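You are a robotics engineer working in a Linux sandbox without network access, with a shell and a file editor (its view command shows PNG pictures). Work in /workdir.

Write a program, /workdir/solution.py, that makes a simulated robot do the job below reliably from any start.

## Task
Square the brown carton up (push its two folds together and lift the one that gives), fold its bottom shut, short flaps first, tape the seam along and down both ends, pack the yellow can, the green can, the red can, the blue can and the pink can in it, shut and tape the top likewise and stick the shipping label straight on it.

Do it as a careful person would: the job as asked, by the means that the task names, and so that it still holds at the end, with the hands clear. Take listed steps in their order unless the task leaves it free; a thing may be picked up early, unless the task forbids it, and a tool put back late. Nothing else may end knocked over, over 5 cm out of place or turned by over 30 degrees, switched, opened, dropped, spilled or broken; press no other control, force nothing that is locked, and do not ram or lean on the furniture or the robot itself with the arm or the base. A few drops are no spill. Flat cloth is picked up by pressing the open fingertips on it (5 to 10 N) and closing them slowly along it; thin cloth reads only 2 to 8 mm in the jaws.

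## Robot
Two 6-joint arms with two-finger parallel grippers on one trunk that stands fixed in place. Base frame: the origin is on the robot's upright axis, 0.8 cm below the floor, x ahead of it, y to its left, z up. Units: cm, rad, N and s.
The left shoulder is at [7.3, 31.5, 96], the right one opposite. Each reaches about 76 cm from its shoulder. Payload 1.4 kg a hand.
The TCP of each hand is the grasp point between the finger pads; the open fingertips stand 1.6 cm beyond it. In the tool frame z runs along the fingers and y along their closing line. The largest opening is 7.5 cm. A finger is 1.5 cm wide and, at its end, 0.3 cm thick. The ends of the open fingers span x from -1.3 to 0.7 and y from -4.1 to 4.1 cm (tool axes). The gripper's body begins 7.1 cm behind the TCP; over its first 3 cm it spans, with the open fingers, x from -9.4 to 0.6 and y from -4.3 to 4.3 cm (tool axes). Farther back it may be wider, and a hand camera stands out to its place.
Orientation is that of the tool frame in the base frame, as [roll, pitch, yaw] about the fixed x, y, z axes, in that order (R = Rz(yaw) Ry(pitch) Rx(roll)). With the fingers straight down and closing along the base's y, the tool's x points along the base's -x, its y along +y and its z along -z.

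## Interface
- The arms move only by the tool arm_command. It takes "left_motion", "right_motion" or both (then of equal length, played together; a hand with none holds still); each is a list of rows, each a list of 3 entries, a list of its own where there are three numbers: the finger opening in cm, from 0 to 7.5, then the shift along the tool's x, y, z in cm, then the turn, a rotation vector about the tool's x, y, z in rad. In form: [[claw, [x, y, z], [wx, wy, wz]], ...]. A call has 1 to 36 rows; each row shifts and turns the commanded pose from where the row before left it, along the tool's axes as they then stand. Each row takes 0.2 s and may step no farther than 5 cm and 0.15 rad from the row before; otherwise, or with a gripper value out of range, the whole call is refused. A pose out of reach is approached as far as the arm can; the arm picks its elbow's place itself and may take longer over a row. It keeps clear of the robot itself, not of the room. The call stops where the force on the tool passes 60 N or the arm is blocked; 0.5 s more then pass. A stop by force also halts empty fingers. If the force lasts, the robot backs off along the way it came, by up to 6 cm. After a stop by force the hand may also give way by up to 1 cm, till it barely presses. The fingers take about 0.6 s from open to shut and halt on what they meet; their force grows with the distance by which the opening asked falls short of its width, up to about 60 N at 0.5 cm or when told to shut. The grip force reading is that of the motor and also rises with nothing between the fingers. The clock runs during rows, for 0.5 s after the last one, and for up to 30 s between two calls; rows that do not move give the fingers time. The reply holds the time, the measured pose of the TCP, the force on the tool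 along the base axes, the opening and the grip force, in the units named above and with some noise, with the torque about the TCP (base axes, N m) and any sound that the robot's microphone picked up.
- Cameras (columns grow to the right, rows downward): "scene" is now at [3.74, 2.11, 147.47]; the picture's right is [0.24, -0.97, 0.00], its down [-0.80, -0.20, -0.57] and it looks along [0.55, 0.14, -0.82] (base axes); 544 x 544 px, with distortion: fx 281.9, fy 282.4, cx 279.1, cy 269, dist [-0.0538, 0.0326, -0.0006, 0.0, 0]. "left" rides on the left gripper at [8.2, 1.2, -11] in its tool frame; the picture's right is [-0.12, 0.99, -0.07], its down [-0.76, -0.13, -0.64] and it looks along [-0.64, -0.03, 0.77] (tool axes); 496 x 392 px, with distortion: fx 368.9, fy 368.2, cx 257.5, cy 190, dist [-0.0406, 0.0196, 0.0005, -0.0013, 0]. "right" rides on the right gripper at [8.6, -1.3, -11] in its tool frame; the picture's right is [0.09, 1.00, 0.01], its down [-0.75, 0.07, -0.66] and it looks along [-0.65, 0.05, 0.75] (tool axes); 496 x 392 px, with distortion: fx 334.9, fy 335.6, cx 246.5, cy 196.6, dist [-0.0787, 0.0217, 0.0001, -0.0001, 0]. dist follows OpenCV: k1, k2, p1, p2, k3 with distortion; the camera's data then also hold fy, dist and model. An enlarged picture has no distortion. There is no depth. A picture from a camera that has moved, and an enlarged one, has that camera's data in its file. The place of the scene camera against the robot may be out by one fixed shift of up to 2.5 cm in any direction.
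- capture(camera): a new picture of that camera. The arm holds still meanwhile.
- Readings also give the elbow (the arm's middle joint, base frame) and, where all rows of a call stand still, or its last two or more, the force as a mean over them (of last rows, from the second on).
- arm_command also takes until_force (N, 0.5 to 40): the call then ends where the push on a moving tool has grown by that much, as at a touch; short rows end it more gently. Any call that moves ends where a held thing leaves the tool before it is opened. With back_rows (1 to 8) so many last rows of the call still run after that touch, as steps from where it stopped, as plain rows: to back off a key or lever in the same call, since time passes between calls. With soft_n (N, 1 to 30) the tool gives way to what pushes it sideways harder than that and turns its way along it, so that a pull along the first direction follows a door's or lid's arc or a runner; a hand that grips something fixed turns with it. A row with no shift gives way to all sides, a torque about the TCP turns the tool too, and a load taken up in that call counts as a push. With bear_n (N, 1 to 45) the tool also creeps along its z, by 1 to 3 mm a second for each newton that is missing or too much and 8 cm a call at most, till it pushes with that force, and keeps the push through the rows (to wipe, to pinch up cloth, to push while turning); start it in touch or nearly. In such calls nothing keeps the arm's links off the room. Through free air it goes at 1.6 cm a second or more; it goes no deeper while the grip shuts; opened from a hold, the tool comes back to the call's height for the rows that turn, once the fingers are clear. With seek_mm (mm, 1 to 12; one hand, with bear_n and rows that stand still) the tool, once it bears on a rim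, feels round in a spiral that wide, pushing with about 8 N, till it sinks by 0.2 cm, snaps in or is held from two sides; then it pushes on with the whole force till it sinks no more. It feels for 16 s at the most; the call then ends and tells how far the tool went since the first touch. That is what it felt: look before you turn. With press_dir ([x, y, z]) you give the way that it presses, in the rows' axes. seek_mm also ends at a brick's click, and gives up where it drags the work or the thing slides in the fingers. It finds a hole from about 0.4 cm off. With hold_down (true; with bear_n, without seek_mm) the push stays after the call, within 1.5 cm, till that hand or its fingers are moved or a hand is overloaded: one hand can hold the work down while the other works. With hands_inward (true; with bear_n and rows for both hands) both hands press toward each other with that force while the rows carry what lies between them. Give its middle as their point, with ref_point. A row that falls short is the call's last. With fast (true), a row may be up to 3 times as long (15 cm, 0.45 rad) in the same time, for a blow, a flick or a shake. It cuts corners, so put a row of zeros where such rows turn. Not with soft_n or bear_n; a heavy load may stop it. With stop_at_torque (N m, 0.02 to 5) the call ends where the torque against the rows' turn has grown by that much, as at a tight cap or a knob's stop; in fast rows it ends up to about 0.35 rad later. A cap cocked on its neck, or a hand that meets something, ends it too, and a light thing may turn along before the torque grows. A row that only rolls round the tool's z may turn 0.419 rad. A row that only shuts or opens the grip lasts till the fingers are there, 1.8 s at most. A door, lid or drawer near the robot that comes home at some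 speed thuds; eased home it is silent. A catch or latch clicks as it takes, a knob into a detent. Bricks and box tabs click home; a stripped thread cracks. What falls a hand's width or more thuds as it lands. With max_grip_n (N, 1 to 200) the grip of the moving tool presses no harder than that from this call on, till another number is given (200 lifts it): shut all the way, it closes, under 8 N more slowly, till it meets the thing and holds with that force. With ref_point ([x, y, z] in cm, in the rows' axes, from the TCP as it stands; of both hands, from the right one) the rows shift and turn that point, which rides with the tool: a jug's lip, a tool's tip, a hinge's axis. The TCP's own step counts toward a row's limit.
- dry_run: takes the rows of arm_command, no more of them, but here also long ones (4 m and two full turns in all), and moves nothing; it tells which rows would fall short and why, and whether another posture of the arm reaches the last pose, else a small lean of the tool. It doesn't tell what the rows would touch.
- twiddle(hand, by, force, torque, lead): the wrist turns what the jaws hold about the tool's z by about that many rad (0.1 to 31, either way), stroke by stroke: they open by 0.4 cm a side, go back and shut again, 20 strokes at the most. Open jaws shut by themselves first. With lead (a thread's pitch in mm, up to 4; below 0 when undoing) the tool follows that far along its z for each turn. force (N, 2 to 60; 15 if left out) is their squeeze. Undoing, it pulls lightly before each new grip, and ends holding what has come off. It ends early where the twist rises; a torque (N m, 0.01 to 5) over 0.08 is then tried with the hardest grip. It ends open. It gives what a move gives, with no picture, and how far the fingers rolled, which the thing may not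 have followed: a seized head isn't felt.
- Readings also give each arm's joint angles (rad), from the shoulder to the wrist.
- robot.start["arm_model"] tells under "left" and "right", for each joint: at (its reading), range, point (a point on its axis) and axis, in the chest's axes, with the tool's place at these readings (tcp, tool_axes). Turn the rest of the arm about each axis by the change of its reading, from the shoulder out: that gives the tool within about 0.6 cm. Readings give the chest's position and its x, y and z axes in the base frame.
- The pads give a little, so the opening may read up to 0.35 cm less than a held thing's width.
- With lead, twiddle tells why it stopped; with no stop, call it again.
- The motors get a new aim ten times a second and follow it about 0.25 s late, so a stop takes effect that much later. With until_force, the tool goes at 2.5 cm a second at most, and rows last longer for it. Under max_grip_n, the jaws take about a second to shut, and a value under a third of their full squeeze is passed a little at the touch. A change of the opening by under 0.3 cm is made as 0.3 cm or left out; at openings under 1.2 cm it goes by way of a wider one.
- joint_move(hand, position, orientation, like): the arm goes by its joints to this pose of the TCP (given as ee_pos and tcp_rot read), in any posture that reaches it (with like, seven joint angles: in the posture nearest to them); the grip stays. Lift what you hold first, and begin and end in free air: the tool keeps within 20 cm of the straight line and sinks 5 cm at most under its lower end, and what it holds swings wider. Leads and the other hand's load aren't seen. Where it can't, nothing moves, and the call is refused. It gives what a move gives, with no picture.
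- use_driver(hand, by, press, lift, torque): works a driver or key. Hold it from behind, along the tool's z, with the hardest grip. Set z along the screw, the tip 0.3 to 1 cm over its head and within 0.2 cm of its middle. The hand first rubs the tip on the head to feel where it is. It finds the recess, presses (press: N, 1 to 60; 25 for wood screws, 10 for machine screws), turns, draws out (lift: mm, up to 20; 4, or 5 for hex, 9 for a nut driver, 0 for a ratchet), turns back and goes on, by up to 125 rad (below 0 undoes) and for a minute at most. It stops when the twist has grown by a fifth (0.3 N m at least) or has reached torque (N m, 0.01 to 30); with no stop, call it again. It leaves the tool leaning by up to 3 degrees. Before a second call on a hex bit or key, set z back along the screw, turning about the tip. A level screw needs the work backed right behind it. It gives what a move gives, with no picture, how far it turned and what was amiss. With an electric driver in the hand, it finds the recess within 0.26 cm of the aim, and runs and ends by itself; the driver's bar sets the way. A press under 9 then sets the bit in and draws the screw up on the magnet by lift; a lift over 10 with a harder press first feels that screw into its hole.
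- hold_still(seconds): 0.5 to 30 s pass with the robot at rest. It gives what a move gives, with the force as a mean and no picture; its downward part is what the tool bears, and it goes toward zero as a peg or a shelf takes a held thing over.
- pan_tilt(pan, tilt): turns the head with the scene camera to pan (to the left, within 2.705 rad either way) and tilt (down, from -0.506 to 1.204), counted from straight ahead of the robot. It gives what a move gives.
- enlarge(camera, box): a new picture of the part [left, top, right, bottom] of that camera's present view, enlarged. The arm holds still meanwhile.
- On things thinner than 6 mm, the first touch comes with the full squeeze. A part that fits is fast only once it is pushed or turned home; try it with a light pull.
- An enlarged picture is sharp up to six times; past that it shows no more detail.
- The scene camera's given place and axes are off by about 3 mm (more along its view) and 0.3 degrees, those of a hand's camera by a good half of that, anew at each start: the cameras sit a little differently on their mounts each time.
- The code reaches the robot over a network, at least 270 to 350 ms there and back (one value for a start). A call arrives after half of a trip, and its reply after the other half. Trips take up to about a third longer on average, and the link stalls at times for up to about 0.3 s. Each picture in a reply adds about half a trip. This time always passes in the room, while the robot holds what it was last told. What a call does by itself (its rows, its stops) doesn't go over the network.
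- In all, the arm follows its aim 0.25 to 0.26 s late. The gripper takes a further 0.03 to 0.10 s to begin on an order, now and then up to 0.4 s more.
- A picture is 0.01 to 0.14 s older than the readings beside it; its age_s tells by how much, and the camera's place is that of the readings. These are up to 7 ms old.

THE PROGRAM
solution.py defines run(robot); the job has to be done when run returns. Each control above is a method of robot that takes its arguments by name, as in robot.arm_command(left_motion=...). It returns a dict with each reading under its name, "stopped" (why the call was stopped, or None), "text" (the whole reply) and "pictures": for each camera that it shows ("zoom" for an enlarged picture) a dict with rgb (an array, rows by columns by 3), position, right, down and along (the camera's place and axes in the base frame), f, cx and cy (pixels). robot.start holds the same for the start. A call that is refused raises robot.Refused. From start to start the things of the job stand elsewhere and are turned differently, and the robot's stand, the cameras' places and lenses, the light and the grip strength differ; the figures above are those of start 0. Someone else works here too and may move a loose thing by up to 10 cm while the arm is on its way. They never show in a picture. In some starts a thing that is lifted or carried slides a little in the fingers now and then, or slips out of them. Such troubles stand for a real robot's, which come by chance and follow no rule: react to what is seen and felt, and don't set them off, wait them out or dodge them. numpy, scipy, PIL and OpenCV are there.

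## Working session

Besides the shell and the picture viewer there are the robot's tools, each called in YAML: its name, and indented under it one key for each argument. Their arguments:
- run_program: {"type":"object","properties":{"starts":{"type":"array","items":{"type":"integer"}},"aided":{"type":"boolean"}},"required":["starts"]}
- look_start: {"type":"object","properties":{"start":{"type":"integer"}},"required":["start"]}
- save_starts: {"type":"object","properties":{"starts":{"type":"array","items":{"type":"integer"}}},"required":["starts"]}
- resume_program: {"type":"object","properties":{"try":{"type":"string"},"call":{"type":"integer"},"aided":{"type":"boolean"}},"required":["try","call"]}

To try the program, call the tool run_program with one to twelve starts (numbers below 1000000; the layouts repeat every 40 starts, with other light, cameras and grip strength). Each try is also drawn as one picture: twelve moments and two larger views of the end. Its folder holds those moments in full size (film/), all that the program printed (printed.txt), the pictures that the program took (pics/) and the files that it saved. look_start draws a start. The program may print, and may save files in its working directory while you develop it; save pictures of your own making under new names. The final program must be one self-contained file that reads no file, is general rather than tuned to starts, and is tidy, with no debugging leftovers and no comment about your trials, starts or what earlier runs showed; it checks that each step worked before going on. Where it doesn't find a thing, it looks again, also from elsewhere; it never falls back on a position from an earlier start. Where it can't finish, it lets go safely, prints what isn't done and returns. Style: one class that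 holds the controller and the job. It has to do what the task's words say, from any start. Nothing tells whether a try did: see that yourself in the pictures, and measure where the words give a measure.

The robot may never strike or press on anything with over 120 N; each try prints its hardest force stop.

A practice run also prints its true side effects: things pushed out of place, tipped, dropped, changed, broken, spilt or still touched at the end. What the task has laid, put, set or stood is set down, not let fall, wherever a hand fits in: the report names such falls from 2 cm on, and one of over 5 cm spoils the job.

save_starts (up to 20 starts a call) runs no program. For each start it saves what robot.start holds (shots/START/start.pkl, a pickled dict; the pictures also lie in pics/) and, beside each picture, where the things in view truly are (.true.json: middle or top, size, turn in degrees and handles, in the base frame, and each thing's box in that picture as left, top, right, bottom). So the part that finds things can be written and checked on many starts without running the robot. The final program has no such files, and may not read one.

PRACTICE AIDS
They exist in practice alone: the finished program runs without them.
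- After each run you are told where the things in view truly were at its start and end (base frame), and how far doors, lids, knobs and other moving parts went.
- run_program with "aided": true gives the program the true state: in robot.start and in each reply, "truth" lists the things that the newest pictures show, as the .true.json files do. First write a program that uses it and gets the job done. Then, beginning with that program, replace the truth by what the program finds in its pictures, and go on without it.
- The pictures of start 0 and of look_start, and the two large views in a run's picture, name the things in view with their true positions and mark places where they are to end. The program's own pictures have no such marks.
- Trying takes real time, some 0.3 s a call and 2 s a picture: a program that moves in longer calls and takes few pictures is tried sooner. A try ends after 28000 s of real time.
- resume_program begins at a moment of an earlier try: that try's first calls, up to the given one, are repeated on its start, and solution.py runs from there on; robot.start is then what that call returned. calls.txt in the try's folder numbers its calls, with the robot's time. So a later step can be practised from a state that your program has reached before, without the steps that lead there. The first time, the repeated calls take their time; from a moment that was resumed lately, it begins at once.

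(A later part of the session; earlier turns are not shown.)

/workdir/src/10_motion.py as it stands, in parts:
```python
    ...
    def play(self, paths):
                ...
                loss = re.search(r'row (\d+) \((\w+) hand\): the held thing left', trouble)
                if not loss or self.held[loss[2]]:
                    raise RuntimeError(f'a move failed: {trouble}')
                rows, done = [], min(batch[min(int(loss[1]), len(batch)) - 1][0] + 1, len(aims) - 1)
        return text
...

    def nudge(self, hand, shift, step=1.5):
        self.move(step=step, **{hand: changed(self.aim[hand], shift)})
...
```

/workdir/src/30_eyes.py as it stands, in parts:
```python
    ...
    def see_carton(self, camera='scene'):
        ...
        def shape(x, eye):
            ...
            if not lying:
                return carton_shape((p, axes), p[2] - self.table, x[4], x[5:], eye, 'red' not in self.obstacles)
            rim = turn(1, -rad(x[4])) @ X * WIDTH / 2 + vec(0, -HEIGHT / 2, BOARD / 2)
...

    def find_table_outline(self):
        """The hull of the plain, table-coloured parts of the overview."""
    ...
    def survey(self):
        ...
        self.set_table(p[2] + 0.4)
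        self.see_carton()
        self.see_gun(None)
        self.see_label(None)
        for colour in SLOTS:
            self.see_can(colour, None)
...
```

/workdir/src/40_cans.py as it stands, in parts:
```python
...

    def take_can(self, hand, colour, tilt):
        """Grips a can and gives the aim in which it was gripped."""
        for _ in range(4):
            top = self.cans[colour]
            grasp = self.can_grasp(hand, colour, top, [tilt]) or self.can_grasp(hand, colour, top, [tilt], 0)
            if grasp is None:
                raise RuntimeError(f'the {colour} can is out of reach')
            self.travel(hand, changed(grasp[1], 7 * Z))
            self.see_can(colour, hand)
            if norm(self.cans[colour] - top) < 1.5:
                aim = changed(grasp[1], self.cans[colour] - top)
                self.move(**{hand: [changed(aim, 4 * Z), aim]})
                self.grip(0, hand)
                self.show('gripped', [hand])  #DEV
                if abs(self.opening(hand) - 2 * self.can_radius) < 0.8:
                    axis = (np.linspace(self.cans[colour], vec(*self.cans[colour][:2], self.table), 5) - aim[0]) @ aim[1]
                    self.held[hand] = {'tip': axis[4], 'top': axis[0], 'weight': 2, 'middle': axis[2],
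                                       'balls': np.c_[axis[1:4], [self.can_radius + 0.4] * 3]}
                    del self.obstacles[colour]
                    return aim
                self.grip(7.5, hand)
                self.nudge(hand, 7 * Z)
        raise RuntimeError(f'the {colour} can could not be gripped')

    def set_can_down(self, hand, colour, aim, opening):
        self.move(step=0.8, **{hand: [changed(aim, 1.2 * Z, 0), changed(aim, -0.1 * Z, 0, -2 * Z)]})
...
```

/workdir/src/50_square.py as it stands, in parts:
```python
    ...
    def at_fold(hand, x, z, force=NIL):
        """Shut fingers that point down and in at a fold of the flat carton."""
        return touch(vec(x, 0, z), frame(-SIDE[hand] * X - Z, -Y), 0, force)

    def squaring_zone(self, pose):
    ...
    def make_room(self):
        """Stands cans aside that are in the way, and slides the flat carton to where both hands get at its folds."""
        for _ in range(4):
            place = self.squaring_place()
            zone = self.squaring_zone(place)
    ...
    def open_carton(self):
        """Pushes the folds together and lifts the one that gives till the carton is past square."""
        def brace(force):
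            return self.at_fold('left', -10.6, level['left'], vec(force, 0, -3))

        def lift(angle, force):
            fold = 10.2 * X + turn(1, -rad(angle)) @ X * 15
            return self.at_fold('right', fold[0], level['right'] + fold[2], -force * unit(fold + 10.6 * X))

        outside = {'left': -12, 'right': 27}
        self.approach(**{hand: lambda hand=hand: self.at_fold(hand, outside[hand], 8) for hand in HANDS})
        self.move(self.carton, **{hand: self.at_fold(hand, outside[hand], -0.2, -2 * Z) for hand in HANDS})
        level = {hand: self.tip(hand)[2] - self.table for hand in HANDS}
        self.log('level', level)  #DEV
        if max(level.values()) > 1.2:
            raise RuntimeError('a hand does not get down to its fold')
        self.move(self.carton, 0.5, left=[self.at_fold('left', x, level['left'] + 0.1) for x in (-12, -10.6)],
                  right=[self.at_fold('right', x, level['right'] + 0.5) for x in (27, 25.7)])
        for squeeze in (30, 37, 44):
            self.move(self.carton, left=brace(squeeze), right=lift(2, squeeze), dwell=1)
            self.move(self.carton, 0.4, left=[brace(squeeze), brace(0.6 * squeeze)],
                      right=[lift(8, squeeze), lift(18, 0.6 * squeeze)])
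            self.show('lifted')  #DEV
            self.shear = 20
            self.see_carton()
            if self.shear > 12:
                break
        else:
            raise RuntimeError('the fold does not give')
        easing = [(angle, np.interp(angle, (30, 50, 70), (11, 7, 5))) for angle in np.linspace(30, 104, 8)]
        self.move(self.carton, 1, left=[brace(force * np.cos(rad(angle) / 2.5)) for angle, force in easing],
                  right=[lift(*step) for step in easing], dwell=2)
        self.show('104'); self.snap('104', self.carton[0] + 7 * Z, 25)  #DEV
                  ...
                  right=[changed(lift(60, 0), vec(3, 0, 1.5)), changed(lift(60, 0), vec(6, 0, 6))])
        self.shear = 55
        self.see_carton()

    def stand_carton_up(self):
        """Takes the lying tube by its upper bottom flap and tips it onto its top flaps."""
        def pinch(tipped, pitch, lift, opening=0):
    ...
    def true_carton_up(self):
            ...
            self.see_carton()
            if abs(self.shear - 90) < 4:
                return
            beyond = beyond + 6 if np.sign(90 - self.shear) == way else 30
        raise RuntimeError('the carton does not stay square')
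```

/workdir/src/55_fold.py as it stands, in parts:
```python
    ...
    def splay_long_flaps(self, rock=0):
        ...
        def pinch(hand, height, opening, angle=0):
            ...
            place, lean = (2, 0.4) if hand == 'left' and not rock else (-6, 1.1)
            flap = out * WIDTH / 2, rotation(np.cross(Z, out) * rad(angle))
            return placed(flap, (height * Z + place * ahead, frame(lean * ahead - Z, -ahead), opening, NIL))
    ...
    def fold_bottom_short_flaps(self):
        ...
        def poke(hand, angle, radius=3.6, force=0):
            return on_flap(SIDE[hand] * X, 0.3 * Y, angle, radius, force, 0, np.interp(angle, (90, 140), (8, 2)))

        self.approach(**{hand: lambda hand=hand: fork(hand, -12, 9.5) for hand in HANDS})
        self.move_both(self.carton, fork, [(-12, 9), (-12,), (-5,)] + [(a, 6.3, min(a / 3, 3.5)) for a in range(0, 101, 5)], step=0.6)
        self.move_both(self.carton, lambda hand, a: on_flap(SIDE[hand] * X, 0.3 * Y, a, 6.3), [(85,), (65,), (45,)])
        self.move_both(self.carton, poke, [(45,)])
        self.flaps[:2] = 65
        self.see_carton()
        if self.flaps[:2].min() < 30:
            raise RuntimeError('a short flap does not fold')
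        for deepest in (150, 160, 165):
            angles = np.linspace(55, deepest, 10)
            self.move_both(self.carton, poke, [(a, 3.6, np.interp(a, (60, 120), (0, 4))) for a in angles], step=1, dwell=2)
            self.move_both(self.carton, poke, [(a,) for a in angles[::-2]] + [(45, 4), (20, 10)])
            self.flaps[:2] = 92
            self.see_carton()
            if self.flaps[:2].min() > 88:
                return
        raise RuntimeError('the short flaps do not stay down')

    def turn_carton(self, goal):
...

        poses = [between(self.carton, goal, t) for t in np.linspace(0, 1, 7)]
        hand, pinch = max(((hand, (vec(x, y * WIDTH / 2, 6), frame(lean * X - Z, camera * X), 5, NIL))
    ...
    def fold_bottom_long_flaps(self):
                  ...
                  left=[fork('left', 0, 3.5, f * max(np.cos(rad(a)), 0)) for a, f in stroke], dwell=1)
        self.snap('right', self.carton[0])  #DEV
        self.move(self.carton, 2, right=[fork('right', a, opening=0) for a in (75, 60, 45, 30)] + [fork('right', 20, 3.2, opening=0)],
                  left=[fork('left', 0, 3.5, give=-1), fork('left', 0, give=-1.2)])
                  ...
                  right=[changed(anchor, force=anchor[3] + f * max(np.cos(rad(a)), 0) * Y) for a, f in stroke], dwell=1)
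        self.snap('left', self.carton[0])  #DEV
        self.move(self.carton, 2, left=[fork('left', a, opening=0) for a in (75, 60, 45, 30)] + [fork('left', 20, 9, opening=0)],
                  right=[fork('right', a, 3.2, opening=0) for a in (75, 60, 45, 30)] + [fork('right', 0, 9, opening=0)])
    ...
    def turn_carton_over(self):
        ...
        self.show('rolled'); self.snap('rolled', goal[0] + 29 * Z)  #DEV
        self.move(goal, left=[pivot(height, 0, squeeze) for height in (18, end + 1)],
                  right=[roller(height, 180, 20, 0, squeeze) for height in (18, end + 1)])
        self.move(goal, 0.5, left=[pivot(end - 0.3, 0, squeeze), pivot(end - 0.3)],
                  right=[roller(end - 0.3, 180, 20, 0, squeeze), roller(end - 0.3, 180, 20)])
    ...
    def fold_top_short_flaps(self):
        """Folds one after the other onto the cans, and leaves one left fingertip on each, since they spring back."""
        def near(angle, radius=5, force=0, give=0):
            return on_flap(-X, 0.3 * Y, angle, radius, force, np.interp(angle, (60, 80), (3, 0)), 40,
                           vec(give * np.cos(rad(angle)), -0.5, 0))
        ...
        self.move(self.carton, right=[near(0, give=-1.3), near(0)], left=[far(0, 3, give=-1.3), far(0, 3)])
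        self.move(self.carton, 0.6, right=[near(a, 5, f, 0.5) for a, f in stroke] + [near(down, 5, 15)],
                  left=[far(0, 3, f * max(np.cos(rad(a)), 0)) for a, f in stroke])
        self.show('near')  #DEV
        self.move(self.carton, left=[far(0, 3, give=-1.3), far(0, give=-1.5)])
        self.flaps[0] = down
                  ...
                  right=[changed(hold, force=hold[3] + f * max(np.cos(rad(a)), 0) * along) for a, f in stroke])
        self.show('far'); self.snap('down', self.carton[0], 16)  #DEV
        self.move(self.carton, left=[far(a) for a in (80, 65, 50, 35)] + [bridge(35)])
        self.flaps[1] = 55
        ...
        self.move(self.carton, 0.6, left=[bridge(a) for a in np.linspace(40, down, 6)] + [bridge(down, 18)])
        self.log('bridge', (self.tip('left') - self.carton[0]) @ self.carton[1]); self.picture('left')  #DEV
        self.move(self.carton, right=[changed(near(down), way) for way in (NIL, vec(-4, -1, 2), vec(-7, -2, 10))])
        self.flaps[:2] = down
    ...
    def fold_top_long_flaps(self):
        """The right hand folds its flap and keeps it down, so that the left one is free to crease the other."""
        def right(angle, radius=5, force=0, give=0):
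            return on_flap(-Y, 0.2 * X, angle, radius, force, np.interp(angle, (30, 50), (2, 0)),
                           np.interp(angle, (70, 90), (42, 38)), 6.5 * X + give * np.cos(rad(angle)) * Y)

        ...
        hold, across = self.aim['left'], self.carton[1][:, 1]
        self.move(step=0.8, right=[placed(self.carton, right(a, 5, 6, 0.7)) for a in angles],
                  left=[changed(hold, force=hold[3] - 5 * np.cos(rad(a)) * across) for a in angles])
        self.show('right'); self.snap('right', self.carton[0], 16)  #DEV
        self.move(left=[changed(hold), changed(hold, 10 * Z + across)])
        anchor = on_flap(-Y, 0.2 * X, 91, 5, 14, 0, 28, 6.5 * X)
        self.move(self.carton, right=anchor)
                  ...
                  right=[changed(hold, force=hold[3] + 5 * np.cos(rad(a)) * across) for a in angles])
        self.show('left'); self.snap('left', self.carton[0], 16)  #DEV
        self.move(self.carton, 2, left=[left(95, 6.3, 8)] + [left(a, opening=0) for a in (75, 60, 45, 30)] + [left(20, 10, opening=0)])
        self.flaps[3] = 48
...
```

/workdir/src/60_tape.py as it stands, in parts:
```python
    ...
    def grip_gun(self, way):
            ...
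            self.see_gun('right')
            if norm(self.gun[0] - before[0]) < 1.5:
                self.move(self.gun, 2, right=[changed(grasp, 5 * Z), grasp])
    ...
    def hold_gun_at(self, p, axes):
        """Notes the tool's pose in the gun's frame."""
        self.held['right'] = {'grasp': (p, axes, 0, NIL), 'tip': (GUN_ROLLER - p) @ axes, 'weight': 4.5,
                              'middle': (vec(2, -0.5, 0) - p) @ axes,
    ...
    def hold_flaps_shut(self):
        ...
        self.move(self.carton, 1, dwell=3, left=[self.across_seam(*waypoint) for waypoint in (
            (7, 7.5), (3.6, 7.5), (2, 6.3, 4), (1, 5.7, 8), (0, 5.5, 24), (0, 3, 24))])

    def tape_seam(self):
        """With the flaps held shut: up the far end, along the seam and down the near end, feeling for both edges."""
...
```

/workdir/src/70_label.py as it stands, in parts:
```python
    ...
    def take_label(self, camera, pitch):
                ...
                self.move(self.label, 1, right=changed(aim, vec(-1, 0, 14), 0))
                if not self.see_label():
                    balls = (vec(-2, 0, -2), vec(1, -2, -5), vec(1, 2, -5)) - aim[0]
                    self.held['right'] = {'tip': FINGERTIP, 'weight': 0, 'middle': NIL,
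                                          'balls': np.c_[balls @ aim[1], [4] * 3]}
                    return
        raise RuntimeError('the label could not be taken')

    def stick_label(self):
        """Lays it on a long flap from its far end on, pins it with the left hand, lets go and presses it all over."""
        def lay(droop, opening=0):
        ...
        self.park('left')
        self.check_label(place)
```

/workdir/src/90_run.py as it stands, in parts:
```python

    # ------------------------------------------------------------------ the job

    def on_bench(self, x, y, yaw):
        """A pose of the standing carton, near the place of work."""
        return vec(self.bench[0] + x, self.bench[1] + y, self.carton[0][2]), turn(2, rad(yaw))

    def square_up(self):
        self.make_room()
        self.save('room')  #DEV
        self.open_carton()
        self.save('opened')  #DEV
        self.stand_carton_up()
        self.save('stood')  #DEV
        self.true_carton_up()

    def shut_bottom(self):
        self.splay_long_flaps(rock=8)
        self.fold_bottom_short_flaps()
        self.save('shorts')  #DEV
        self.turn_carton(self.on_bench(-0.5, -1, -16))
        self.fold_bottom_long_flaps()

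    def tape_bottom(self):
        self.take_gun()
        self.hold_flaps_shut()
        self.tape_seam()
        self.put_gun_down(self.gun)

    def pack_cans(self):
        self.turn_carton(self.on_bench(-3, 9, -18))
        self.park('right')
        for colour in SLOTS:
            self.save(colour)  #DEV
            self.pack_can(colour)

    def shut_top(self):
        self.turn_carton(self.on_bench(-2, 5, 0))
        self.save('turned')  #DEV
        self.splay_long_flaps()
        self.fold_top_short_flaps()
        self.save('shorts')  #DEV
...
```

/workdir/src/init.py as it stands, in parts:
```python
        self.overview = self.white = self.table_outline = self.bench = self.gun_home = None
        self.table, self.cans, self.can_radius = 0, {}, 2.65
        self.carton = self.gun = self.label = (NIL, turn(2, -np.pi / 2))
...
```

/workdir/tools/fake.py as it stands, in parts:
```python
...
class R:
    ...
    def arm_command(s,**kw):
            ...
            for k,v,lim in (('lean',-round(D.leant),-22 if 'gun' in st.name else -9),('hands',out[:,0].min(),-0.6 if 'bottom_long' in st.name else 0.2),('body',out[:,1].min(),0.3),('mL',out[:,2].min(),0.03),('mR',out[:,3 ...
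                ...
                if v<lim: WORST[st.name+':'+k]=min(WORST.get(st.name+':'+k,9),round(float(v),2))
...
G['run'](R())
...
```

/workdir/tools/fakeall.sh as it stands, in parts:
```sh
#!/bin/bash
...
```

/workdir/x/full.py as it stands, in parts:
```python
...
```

View /tmp/m.jpg

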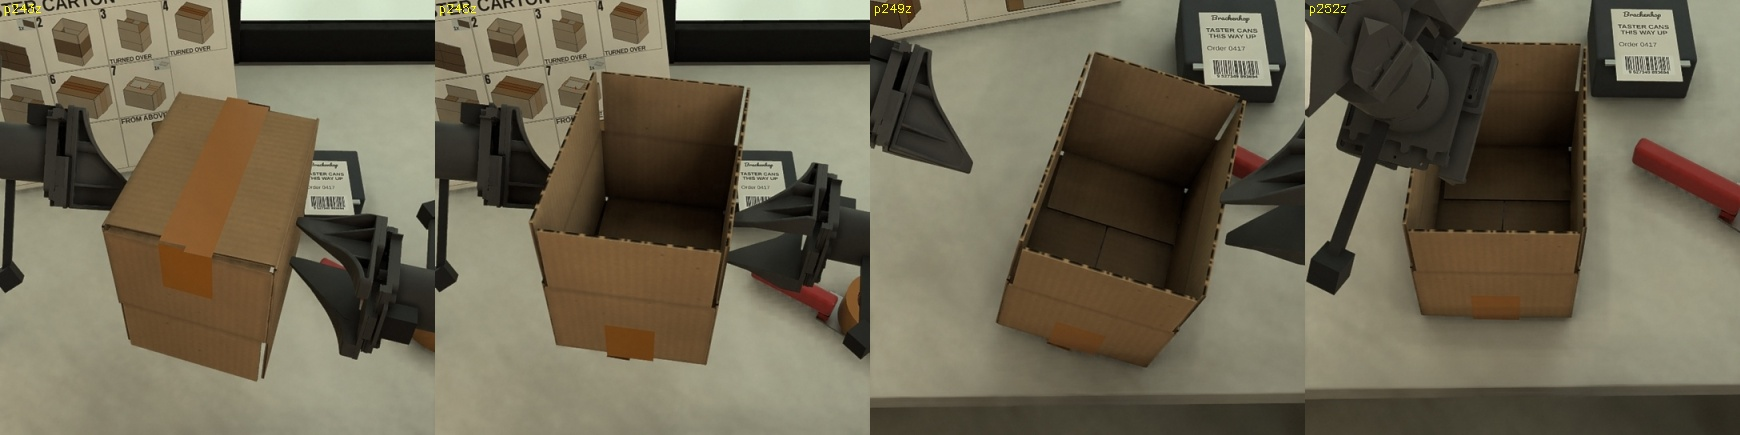

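```bash
cd /workdir && python3 - <<'E'
import sys; sys.path.insert(0,'/workdir/tools'); from ed import *
# motion
sub('10_motion.py',"""                if not loss or self.held[loss[2]]:
                    raise RuntimeError(f'a move failed: {trouble}')
""","""                if not loss:
                    raise RuntimeError(f'a move failed: {trouble}')
                if self.held[loss[2]]:
                    name, self.held[loss[2]] = self.held[loss[2]]['name'], None
                    raise RuntimeError(f'the {name} slipped out of the hand')
""","    def nudge(",'''    def expect(self, trouble, *hands, within=2.2):
        """Fails if something has kept a hand from its aim."""
        self.log('expect', trouble, *[self.lag(hand).round(1) for hand in hands])  #DEV
        if any(norm(self.lag(hand)) > within for hand in hands):
            self.snap('trouble', self.carton[0])  #DEV
            raise RuntimeError(trouble)

    def nudge(''')
# cans
method('40_cans.py','take_can','''
    def take_can(self, hand, colour, tilt):
        """Grips a can and gives the aim in which it was gripped."""
        for _ in range(4):
            top = self.cans[colour]
            grasp = self.can_grasp(hand, colour, top, [tilt]) or self.can_grasp(hand, colour, top, [tilt], 0)
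            if grasp is None:
                raise RuntimeError(f'the {colour} can is out of reach')
            self.travel(hand, changed(grasp[1], grasp[1][1] @ vec(3, 0, -6) + 1.5 * Z))
            self.see_can(colour, hand)
            if norm(self.cans[colour] - top) < 1.5 and norm(self.tip(hand) - top) < 10:
                aim = changed(grasp[1], self.cans[colour] - top)
                self.move(**{hand: [changed(aim, 4.5 * Z), aim]})
                self.grip(0, hand)
                self.show('gripped', [hand])  #DEV
                if abs(self.opening(hand) - 2 * self.can_radius) < 0.8:
                    axis = (np.linspace(self.cans[colour], vec(*self.cans[colour][:2], self.table), 5) - aim[0]) @ aim[1]
                    self.held[hand] = {'name': f'{colour} can', 'from': aim, 'tip': axis[4], 'top': axis[0], 'weight': 2,
                                       'middle': axis[2], 'balls': np.c_[axis[1:4], [self.can_radius + 0.4] * 3]}
                    del self.obstacles[colour]
                    return aim
                self.grip(7.5, hand)
                self.nudge(hand, 7 * Z)
        raise RuntimeError(f'the {colour} can could not be gripped')
''')
sub('40_cans.py',"        self.see_carton()","        self.packed.append(colour)")
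sub('30_eyes.py',"'red' not in self.obstacles","bool(self.packed)")
sub('init.py',"self.table, self.cans, self.can_radius = 0, {}, 2.65","self.table, self.cans, self.can_radius, self.packed = 0, {}, 2.65, []")
# squaring
sub('50_square.py','''        """Shut fingers that point down and in at a fold of the flat carton."""
        return touch(vec(x, 0, z), frame(-SIDE[hand] * X - Z, -Y), 0, force)
''','''        """Fingers that point down and in at a fold of the flat carton; the upper right one keeps it from riding up."""
        axes, opening = frame(-SIDE[hand] * X - Z, -Y), 1.5 * (hand == 'right')
        return touch(vec(x, 0, z) + axes[:, 1] * opening / 2, axes, opening, force)
''')
t=open('/workdir/src/50_square.py').read(); a=t.index("        def brace(force):"); b=t.index("        easing = ")
t=t[:a]+'''        def brace(force):
            return self.at_fold('left', -10.3, 0.15, vec(force, 0, -3))

        def lift(angle, force):
            fold = 10.1 * X + turn(1, -rad(angle)) @ X * 15
            return self.at_fold('right', fold[0], level + fold[2], -force * unit(fold + 10.6 * X))

        outside = {'left': -12, 'right': 28}
        self.approach(**{hand: lambda hand=hand: self.at_fold(hand, outside[hand], 8) for hand in HANDS})
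        self.move(self.carton, **{hand: self.at_fold(hand, outside[hand], -0.3, -2 * Z) for hand in HANDS})
        self.expect('a hand does not get down to its fold', *HANDS, within=1.7)
        self.log('level', self.table, *[self.tip(hand)[2] - self.table for hand in HANDS])  #DEV
        self.set_table(np.mean([self.tip(hand)[2] for hand in HANDS]) - 0.1)
        level, start = self.tip('right')[2] - self.table + 0.1, self.shear
        self.move(self.carton, 0.5, right=changed(lift(start, 0), 2.5 * X))
        level -= self.lag('right')[2]
        self.move(self.carton, 0.5, left=changed(brace(0), 0.1 * Z), right=lift(start, 0))
        self.show('seated')  #DEV
        squeeze = np.interp(start, (5, 18), (40, 20))
        self.move(self.carton, left=brace(squeeze), right=lift(start, squeeze), dwell=1)
        rising = [(start + 3, squeeze), (start + 7, 0.65 * squeeze), (start + 17, 17)]
        self.move(self.carton, 0.4, left=[brace(force) for _, force in rising], right=[lift(*step) for step in rising])
        self.show('lifted')  #DEV
        self.shear = start + 15
        self.see_carton()
        if self.shear < 14:
            self.shear = start
            self.move(self.carton, 0.5, left=brace(12), right=lift(start, 12))
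            raise RuntimeError('the fold does not give')
'''+t[b:]
open('/workdir/src/50_square.py','w').write(t)
sub('50_square.py',"""        self.shear = 55
        self.see_carton()
""","""        self.shear = 55
        self.see_carton()
        if self.shear < 40:
            raise RuntimeError('the carton does not stay open')
""","        for _ in range(4):\n            self.approach(**{hand: lambda hand=hand: placed((NIL","        for slack in (4.5, 7, 9):\n            self.approach(**{hand: lambda hand=hand: placed((NIL",
"if abs(self.shear - 90) < 4:","if abs(self.shear - 91) < slack:","beyond = beyond + 6 if","beyond = 57 if")
sub('55_fold.py',"""            flap = out * WIDTH / 2, rotation""","""            flap = out * WIDTH / 2 + out[1] * X * rock * angle / 160, rotation""",
"0, np.interp(angle, (90, 140), (8, 2)))","0, np.interp(angle, (90, 140), (8, 2)), -2 * Y)",
"""step=0.6)
        self.move_both(self.carton, lambda hand, a:""","""step=0.6)
        self.expect('a short flap does not fold', *HANDS)
        self.move_both(self.carton, lambda hand, a:""",
"""        if self.flaps[:2].min() < 30:
            raise RuntimeError('a short flap does not fold')
        for deepest in (150, 160, 165):""","        for deepest in (150, 165, 170):",
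"""            self.move_both(self.carton, poke, [(a,) for a in angles[::-2]]""","""            self.expect('a short flap does not go down', *HANDS)
            self.move_both(self.carton, poke, [(a,) for a in angles[::-2]]""",
"""            self.flaps[:2] = 92
            self.see_carton()
            if self.flaps[:2].min() > 88:
                return
        raise RuntimeError('the short flaps do not stay down')
""","""            self.flaps[:2] = 95
            if self.see_carton()[:2].min() > 92 and deepest > 150:
                break
""",
"""        self.snap('right', self.carton[0])  #DEV
""","""        self.expect('the right long flap does not fold', 'right')
""","""        self.snap('left', self.carton[0])  #DEV
""","""        self.expect('the left long flap does not fold', 'left')
""","""        self.see_carton()
        if self.flaps[2:].min() < 35:""","        if self.see_carton()[2:].min() < 30:",
"def near(angle, radius=5,","def near(angle, radius=5.8,","np.interp(angle, (60, 80), (3, 0)), 40","np.interp(angle, (65, 85), (4.5, 0)), 40",
"[near(a, 5, f, 0.5) for a, f in stroke] + [near(down, 5, 15)]","[near(a, np.interp(a, (65, 90), (5.8, 5)), f, 0.5) for a, f in stroke] + [near(down, 5, 15)]",
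"changed(near(down), way)","changed(near(down, 5), way)",
"        self.show('near')  #DEV\n","        self.expect('the near short flap does not fold', 'right')\n",
"        self.show('far'); self.snap('down', self.carton[0], 16)  #DEV\n","        self.expect('the far short flap does not fold', 'left')\n",
"""        self.log('bridge', (self.tip('left') - self.carton[0]) @ self.carton[1]); self.picture('left')  #DEV
""","""        self.expect('the short flaps do not go down', 'left')
""","""        self.see_carton()
        if self.flaps[:2].min() < 85:
            raise RuntimeError('a short flap sprang up')
""","        self.see_carton()\n",
"def right(angle, radius=5,","def right(angle, radius=5.9,","np.interp(angle, (30, 50), (2, 0))","np.interp(angle, (60, 80), (3.3, 0))","6.5 * X + give","7.2 * X + give","0, 28, 6.5 * X)","0, 28, 7.2 * X)",
"right(a, 5, 6, 0.7)","right(a, np.interp(a, (60, 90), (5.9, 5)), 6, 0.7)",
"        self.show('right'); self.snap('right', self.carton[0], 16)  #DEV\n","        self.expect('the right long flap does not fold', 'right')\n",
"        self.show('left'); self.snap('left', self.carton[0], 16)  #DEV\n","        self.expect('the left long flap does not fold', 'left')\n",
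"""        self.move(goal, left=[pivot(height, 0, squeeze) for height in (18, end + 1)],
                  right=[roller(height, 180, 20, 0, squeeze) for height in (18, end + 1)])
""","""        for height in (18, end + 1):
            self.move(goal, left=pivot(height, 0, squeeze), right=roller(height, 180, 20, 0, squeeze))
            self.show('lowered'); self.snap('lowered', goal[0] + height * Z)  #DEV
""")
sub('60_tape.py',"{'grasp': (p, axes, 0, NIL), 'tip'","{'name': 'tape gun', 'grasp': (p, axes, 0, NIL), 'tip'",
"if norm(self.gun[0] - before[0]) < 1.5:","if apart(self.gun, before) < 2 and self.aim['right'][2] == grasp[2]:",
"(0, 5.5, 24), (0, 3, 24))])\n","(0, 5.5, 24), (0, 3, 24))])\n        self.expect('the long flaps do not go down', 'left')\n")
sub('70_label.py',"""                if not self.see_label():
                    balls = (vec(-2, 0, -2), vec(1, -2, -5), vec(1, 2, -5)) - aim[0]
                    self.held['right'] = {'tip': FINGERTIP, 'weight': 0, 'middle': NIL,
                                          'balls': np.c_[balls @ aim[1], [4] * 3]}
                    return
""","""                balls = (vec(-2, 0, -2), vec(1, -2, -5), vec(1, 2, -5)) - aim[0]
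                self.held['right'] = {'name': 'label', 'tip': FINGERTIP, 'weight': 0, 'middle': NIL,
                                      'balls': np.c_[balls @ aim[1], [4] * 3]}
                self.picture('right')  #DEV
                if self.label_at(self.label) is None:
                    return
                self.held['right'] = None
""","        self.check_label(place)\n","""        label = self.label_at(place)
        if label is None or apart(label, place) > 3.5:
            raise RuntimeError('the label does not lie straight on the carton')
""")
sub('30_eyes.py',"    def find_table_outline",'''    def label_at(self, pose):
        """The label's pose if it lies flat near the given one, else None."""
        numbers, share = self.match(self.picture(at=pose[0], half=14), lambda x, eye: label_shape(pose_of(x))[1:],
                                    [np.r_[pose[0], yaw_of(pose)]], np.diag([1, 1, 0, 0.15]))
        self.seen('label', numbers, share)  #DEV
        return pose_of(numbers) if share > 0.6 else None

    def find_table_outline''')
open('/workdir/src/90_run.py','w').write('''
    # ------------------------------------------------------------------ the job

    def on_bench(self, x, y, yaw):
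        """A pose of the standing carton, near the place of work."""
        return vec(self.bench[0] + x, self.bench[1] + y, self.carton[0][2]), turn(2, rad(yaw))

    def let_go(self):
        """Eases off, puts back what the hands carry, and takes them out of the way."""
        self.move(**{hand: (*self.pose(hand), self.aim[hand][2], NIL) for hand in HANDS})
        self.move(dwell=2, **{hand: changed(self.aim[hand], opening=0 if self.held[hand] else max(self.aim[hand][2], 5))
                              for hand in HANDS})
        self.move(**{hand: changed(self.aim[hand], np.clip(self.table + 29 - self.tip(hand)[2], 0, 12) * Z)
                     for hand in HANDS})
        for hand in sorted(HANDS, key=lambda hand: -self.tip(hand)[2]):
            name = self.held[hand]['name'] if self.held[hand] else ''
            if name == 'tape gun':
                self.put_gun_down(self.gun)
            elif name.endswith('can'):
                self.travel(hand, changed(self.held[hand]['from'], 11 * Z, 0))
                self.set_can_down(hand, name.split()[0], self.held[hand]['from'], 7.5)
                self.nudge(hand, 7 * Z)
            self.park(hand)

    def attempt(self, step, *arguments, tries=3):
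        """Runs a step; where it fails, lets go, looks at everything again and begins the step anew."""
        for left in range(tries)[::-1]:
            try:
                self.save(step.__name__ + ' ' + ' '.join(a for a in arguments if isinstance(a, str)))  #DEV
                return step(*arguments)
            except RuntimeError as trouble:
                self.log('TROUBLE', trouble)  #DEV
                if not left:
                    raise
                print(f'Trying again: {trouble}.')
            self.let_go()
            self.see_carton()
            for colour in SLOTS:
                if colour not in self.packed and colour not in self.obstacles:
                    self.see_can(colour, 'scene')

    def lay_carton_open(self):
        if self.shear < 5:
            self.make_room()
        self.save('room')  #DEV
        self.open_carton()

    def square_up(self):
        self.attempt(self.lay_carton_open, tries=5)
        self.attempt(self.stand_carton_up)
        self.attempt(self.true_carton_up)

    def shut_bottom(self):
        self.turn_carton(self.on_bench(-2, 0, -90))
        self.splay_long_flaps(rock=8)
        self.fold_bottom_short_flaps()
        self.save('shorts')  #DEV
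        self.turn_carton(self.on_bench(-0.5, -1, -16))
        self.fold_bottom_long_flaps()

    def tape_bottom(self):
        self.take_gun()
        self.hold_flaps_shut()
        self.tape_seam()
        self.put_gun_down(self.gun)

    def pack_cans(self):
        self.attempt(self.turn_carton, self.on_bench(-3, 9, -18))
        self.park('right')
        for colour in SLOTS:
            self.attempt(self.pack_can, colour, tries=4)

    def shut_top(self):
        self.turn_carton(self.on_bench(-2, 5, 0))
        self.splay_long_flaps()
        self.save('splayed')  #DEV
        self.fold_top_short_flaps()
        self.save('shorts')  #DEV
        self.fold_top_long_flaps()
        self.hold_flaps_shut()
        self.slide_shut_carton(self.on_bench(0, 0, -16))

    def tape_top(self):
        if not self.aim['left'][3].any():
            self.hold_flaps_shut()
        self.take_gun()
        self.tape_seam()
        self.put_gun_down(self.gun)

    def put_gun_back(self):
        if self.gun_home is not None:
            self.grip_gun(-1)
            self.put_gun_down(self.gun_home)

    def steps(self):
        def attempts(step):
            return lambda: self.attempt(step)

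        return {'measuring the arms': self.calibrate, 'finding the things': self.survey,
                'squaring the carton up': self.square_up, 'folding its bottom shut': attempts(self.shut_bottom),
                'taping the bottom': attempts(self.tape_bottom), 'turning the carton over': attempts(self.turn_carton_over),
                'packing the cans': self.pack_cans, 'folding the top shut': attempts(self.shut_top),
                'taping the top': attempts(self.tape_top), 'putting the tape gun back': attempts(self.put_gun_back),
                'sticking the label on': lambda: self.attempt(self.stick_label, tries=1)}

    def work(self):
        steps = self.steps()
        try:
            for name in list(steps):
                steps[name]()
                del steps[name]
            print('The carton is packed, taped and labelled.')
        except (RuntimeError, self.robot.Refused) as trouble:
            print(f'Stopped: {trouble}. Not done: {", ".join(steps)}.')
            self.log('FAILED |', trouble)  #DEV
            with suppress(RuntimeError, self.robot.Refused):
                self.let_go()


def run(robot):
    CartonPacker(robot).work()
''')
open('/workdir/x/full.py','w').write('''def job(s):
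    if 'FAKE' in globals(): s.calibrate=lambda:(s.park(*HANDS),setattr(s,'overview',s.picture()))
    s.work()
if 'FAKE' in globals(): exec(open('/workdir/x/fakestubs.py').read())
''')
open('/workdir/x/fakestubs.py','w').write('''
def _locate(s,name,look,shape,guess,steps,camera,turns=0):
    x=guess.copy(); s.picture()
    if camera is None:
        T=s.truth()
        if name=='carton':
            t=T['brown carton inside']; A=turn(2,rad(t['yaw'])); x[:4]=*(vec(*t['top'])+A@vec(0,4.93,-8.3)),rad(t['yaw'])
        elif name.endswith('can'): t=T[name]; x[:]=*t['centre'][:2],t['foot_top_z'][1]-.1,0,t['size'][0]/2-.1
        else: t=T['red tape gun' if 'gun' in name else 'shipping label']; x[:4]=*t['centre'],rad(t['yaw']+90*('label' in name))
    return x
Dev.locate=_locate
Dev.inside_table=lambda s,p:min(p[0]-26-(6.5 if __import__('os').environ.get('BX') else 0),62-p[1])
Dev.find_table_outline=lambda s:None
Dev.label_at=lambda s,p:None if s.held['right'] else p
Dev.expect=lambda *a,**k:None
''')
sub('tools/fake.py',"if 'FAILED' in l],","if 'FAILED' in l or 'TROUBLE' in l][:2],")
sub('tools/fakeall.sh',"s/sticking the label on//","s/stick_label//")
E
python3 tools/b.py x/full.py && tools/fakeall.sh 1 3 6 11 | cut -c1-600
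```

```text
The carton is packed, taped and labelled.
3 {fold_bottom_short_flaps:hands: -0.03, grip_gun:mR: 0.02, fold_top_long_flaps:hands: -1.21} []   t 737.7
The carton is packed, taped and labelled.
1 {fold_bottom_short_flaps:hands: -0.03, fold_top_long_flaps:hands: -1.25} []   t 730.55
The carton is packed, taped and labelled.
6 {fold_bottom_short_flaps:hands: -0.03, fold_top_long_flaps:hands: -1.12} []   t 766.0
The carton is packed, taped and labelled.
11 {fold_bottom_short_flaps:hands: -0.03, fold_top_long_flaps:hands: -1.07} []   t 761.45
```

```bash
cd /workdir && python3 - <<'E'
import sys; sys.path.insert(0,'/workdir/tools'); from ed import *
sub('55_fold.py',"        poses = [between(self.carton, goal, t)","        if apart(self.carton, goal) < 2.5:\n            return\n        poses = [between(self.carton, goal, t)")
sub('tools/fakeall.sh','| tr -d "\'"','| grep -v "^The carton" | tr -d "\'"')
E
python3 tools/b.py x/full.py && V="fold_bottom_short_flaps fold_top_long_flaps" tools/fakeall.sh 1 | cut -c1-200
```

```text
   fold_bottom_short_flaps self.move_both(self.carton, poke, [(a,) for a in angles[::-2 hands 0.12 [1. 1.] 12
   fold_bottom_short_flaps self.move_both(self.carton, poke, [(a,) for a in angles[::-2 hands -0.03 [1. 1.] 15
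   fold_top_long_flaps self.move(step=0.8, right=[placed(self.carton, right(a, np.i hands -1.25 [ 1. 13.] 19
1 {fold_bottom_short_flaps:hands: -0.03, fold_top_long_flaps:hands: -1.25} []   t 713.4
```

```bash
cd /workdir && python3 - <<'E'
import sys; sys.path.insert(0,'/workdir/tools'); from ed import *
sub('55_fold.py',"[(45, 4), (20, 10)]","[(45, 4), (8, 9)]")
sub('tools/fake.py',"][:1],n)","][:1],n,out[:,0].round(1).tolist() if k=='hands' else '',[forward(ARMS[h],inverse(ARMS[h],*s.c[h])[0])[0].round(1) for h in HANDS],[q[0][0][1].round(1) for q in Q])")
E
python3 tools/b.py x/full.py && V="fold_bottom_short_flaps fold_top_long_flaps" tools/fakeall.sh 1 | cut -c1-420; grep -n "def arm_balls" -A6 src/00_head.py | head -3
```

```text
   fold_bottom_short_flaps self.move_both(self.carton, poke, [(a,) for a in angles[::-2 hands 0.12 [1. 1.] 12 [3.1, 2.5, 0.1, 2.2, 3.6, 4.5, 5.7, 6.4, 7.2, 8.0, 8.7, 9.4] [array([ 36.6,   9.9, 103.8]), array([ 36.6,  -9.9, 103.8])] [array([ 41.2,   9.4, 123. ]), array([ 41.2,  -9.4, 123. ])]
   fold_bottom_short_flaps self.move_both(self.carton, poke, [(a,) for a in angles[::-2 hands -0.03 [1. 1.] 15 [5.3, 4.6, 1.6, -0.0, 1.0, 2.6, 3.4, 3.9, 4.4, 5.7, 6.4, 7.2, 8.0, 8.7, 9.4] [array([ 36.6,   9.9, 103.8]), array([ 36.6,  -9.9, 103.8])] [array([ 41.2,   9.4, 123. ]), array([ 41.2,  -9.4, 123. ])]
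   fold_top_long_flaps self.move(step=0.8, right=[placed(self.carton, right(a, np.i hands -1.25 [ 1. 13.] 19 [1.9, 0.4, -0.9, -1.1, -1.2, -1.1, -0.9, -0.5, -0.2, 0.2, 0.1, 1.5, 2.2, 2.7, 3.4, 3.9, 4.4, 4.6, 4.6] [array([37.5, 11.5, 81.7]), array([44.4, -0.1, 83.4])] [array([44.4,  6.9, 99.1]), array([ 51.8,  -6.3, 100.5])]
1 {fold_bottom_short_flaps:hands: -0.03, fold_top_long_flaps:hands: -1.25} []   t 712.0
127:def arm_balls(arm, postures, balls):
128-    """Middles and radii of balls that cover the arm and the given balls on its tool."""
129-    _, (elbow, fore), (_, wrist), (neck, _), (p, tool) = links(arm, postures)
```

```bash
cd /workdir && python3 - <<'E'
import sys; sys.path.insert(0,'/workdir/tools'); from ed import *
sub('55_fold.py',"(90, 140), (8, 2))","(90, 140), (8, 3.5))","on_flap(-Y, 0.2 * X, angle, radius, force, np.interp(angle, (60, 80), (3.3, 0))","on_flap(-Y, 0.1 * X, angle, radius, force, np.interp(angle, (60, 80), (3.2, 0))","(70, 90), (42, 38)), 7.2 * X","(70, 90), (45, 38)), 8 * X","0, 28, 7.2 * X","0, 28, 8 * X")
sub('tools/fake.py',",[forward(ARMS[h],inverse(ARMS[h],*s.c[h])[0])[0].round(1) for h in HANDS],[q[0][0][1].round(1) for q in Q])",")")
E
python3 tools/b.py x/full.py && V="fold_bottom_short_flaps fold_top_long_flaps" tools/fakeall.sh 1 | cut -c1-300;  BX=1 tools/fakeall.sh 7 16 | cut -c1-400
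```

```text
   fold_top_long_flaps self.move(step=0.8, right=[placed(self.carton, right(a, np.i hands -0.18 [ 1. 13.] 19 [2.6, 1.2, 0.0, -0.1, -0.2, -0.1, 0.1, 0.5, 0.8, 1.2, 1.1, 2.3, 3.0, 3.5, 4.0, 4.1, 4.3, 4.3, 4.6]
1 {fold_top_long_flaps:hands: -0.18, slide_shut_carton:hands: 0.19} []   t 714.2
7 {open_carton:gun handle: -1.19, grip_gun:lean: -23.0, grip_gun:mR: 0.02, hold_flaps_shut:hands: -1.56, put_gun_down:lean: -23.0, turn_carton_over:gun roll: -0.79, fold_top_long_flaps:hands: -0.24, slide_shut_carton:hands: 0.1} []   t 750.8
16 {open_carton:gun handle: -1.09, grip_gun:lean: -23.0, hold_flaps_shut:hands: -0.26, put_gun_down:lean: -23.0, fold_top_long_flaps:hands: -0.58, slide_shut_carton:hands: 0.06} []   t 792.15
```

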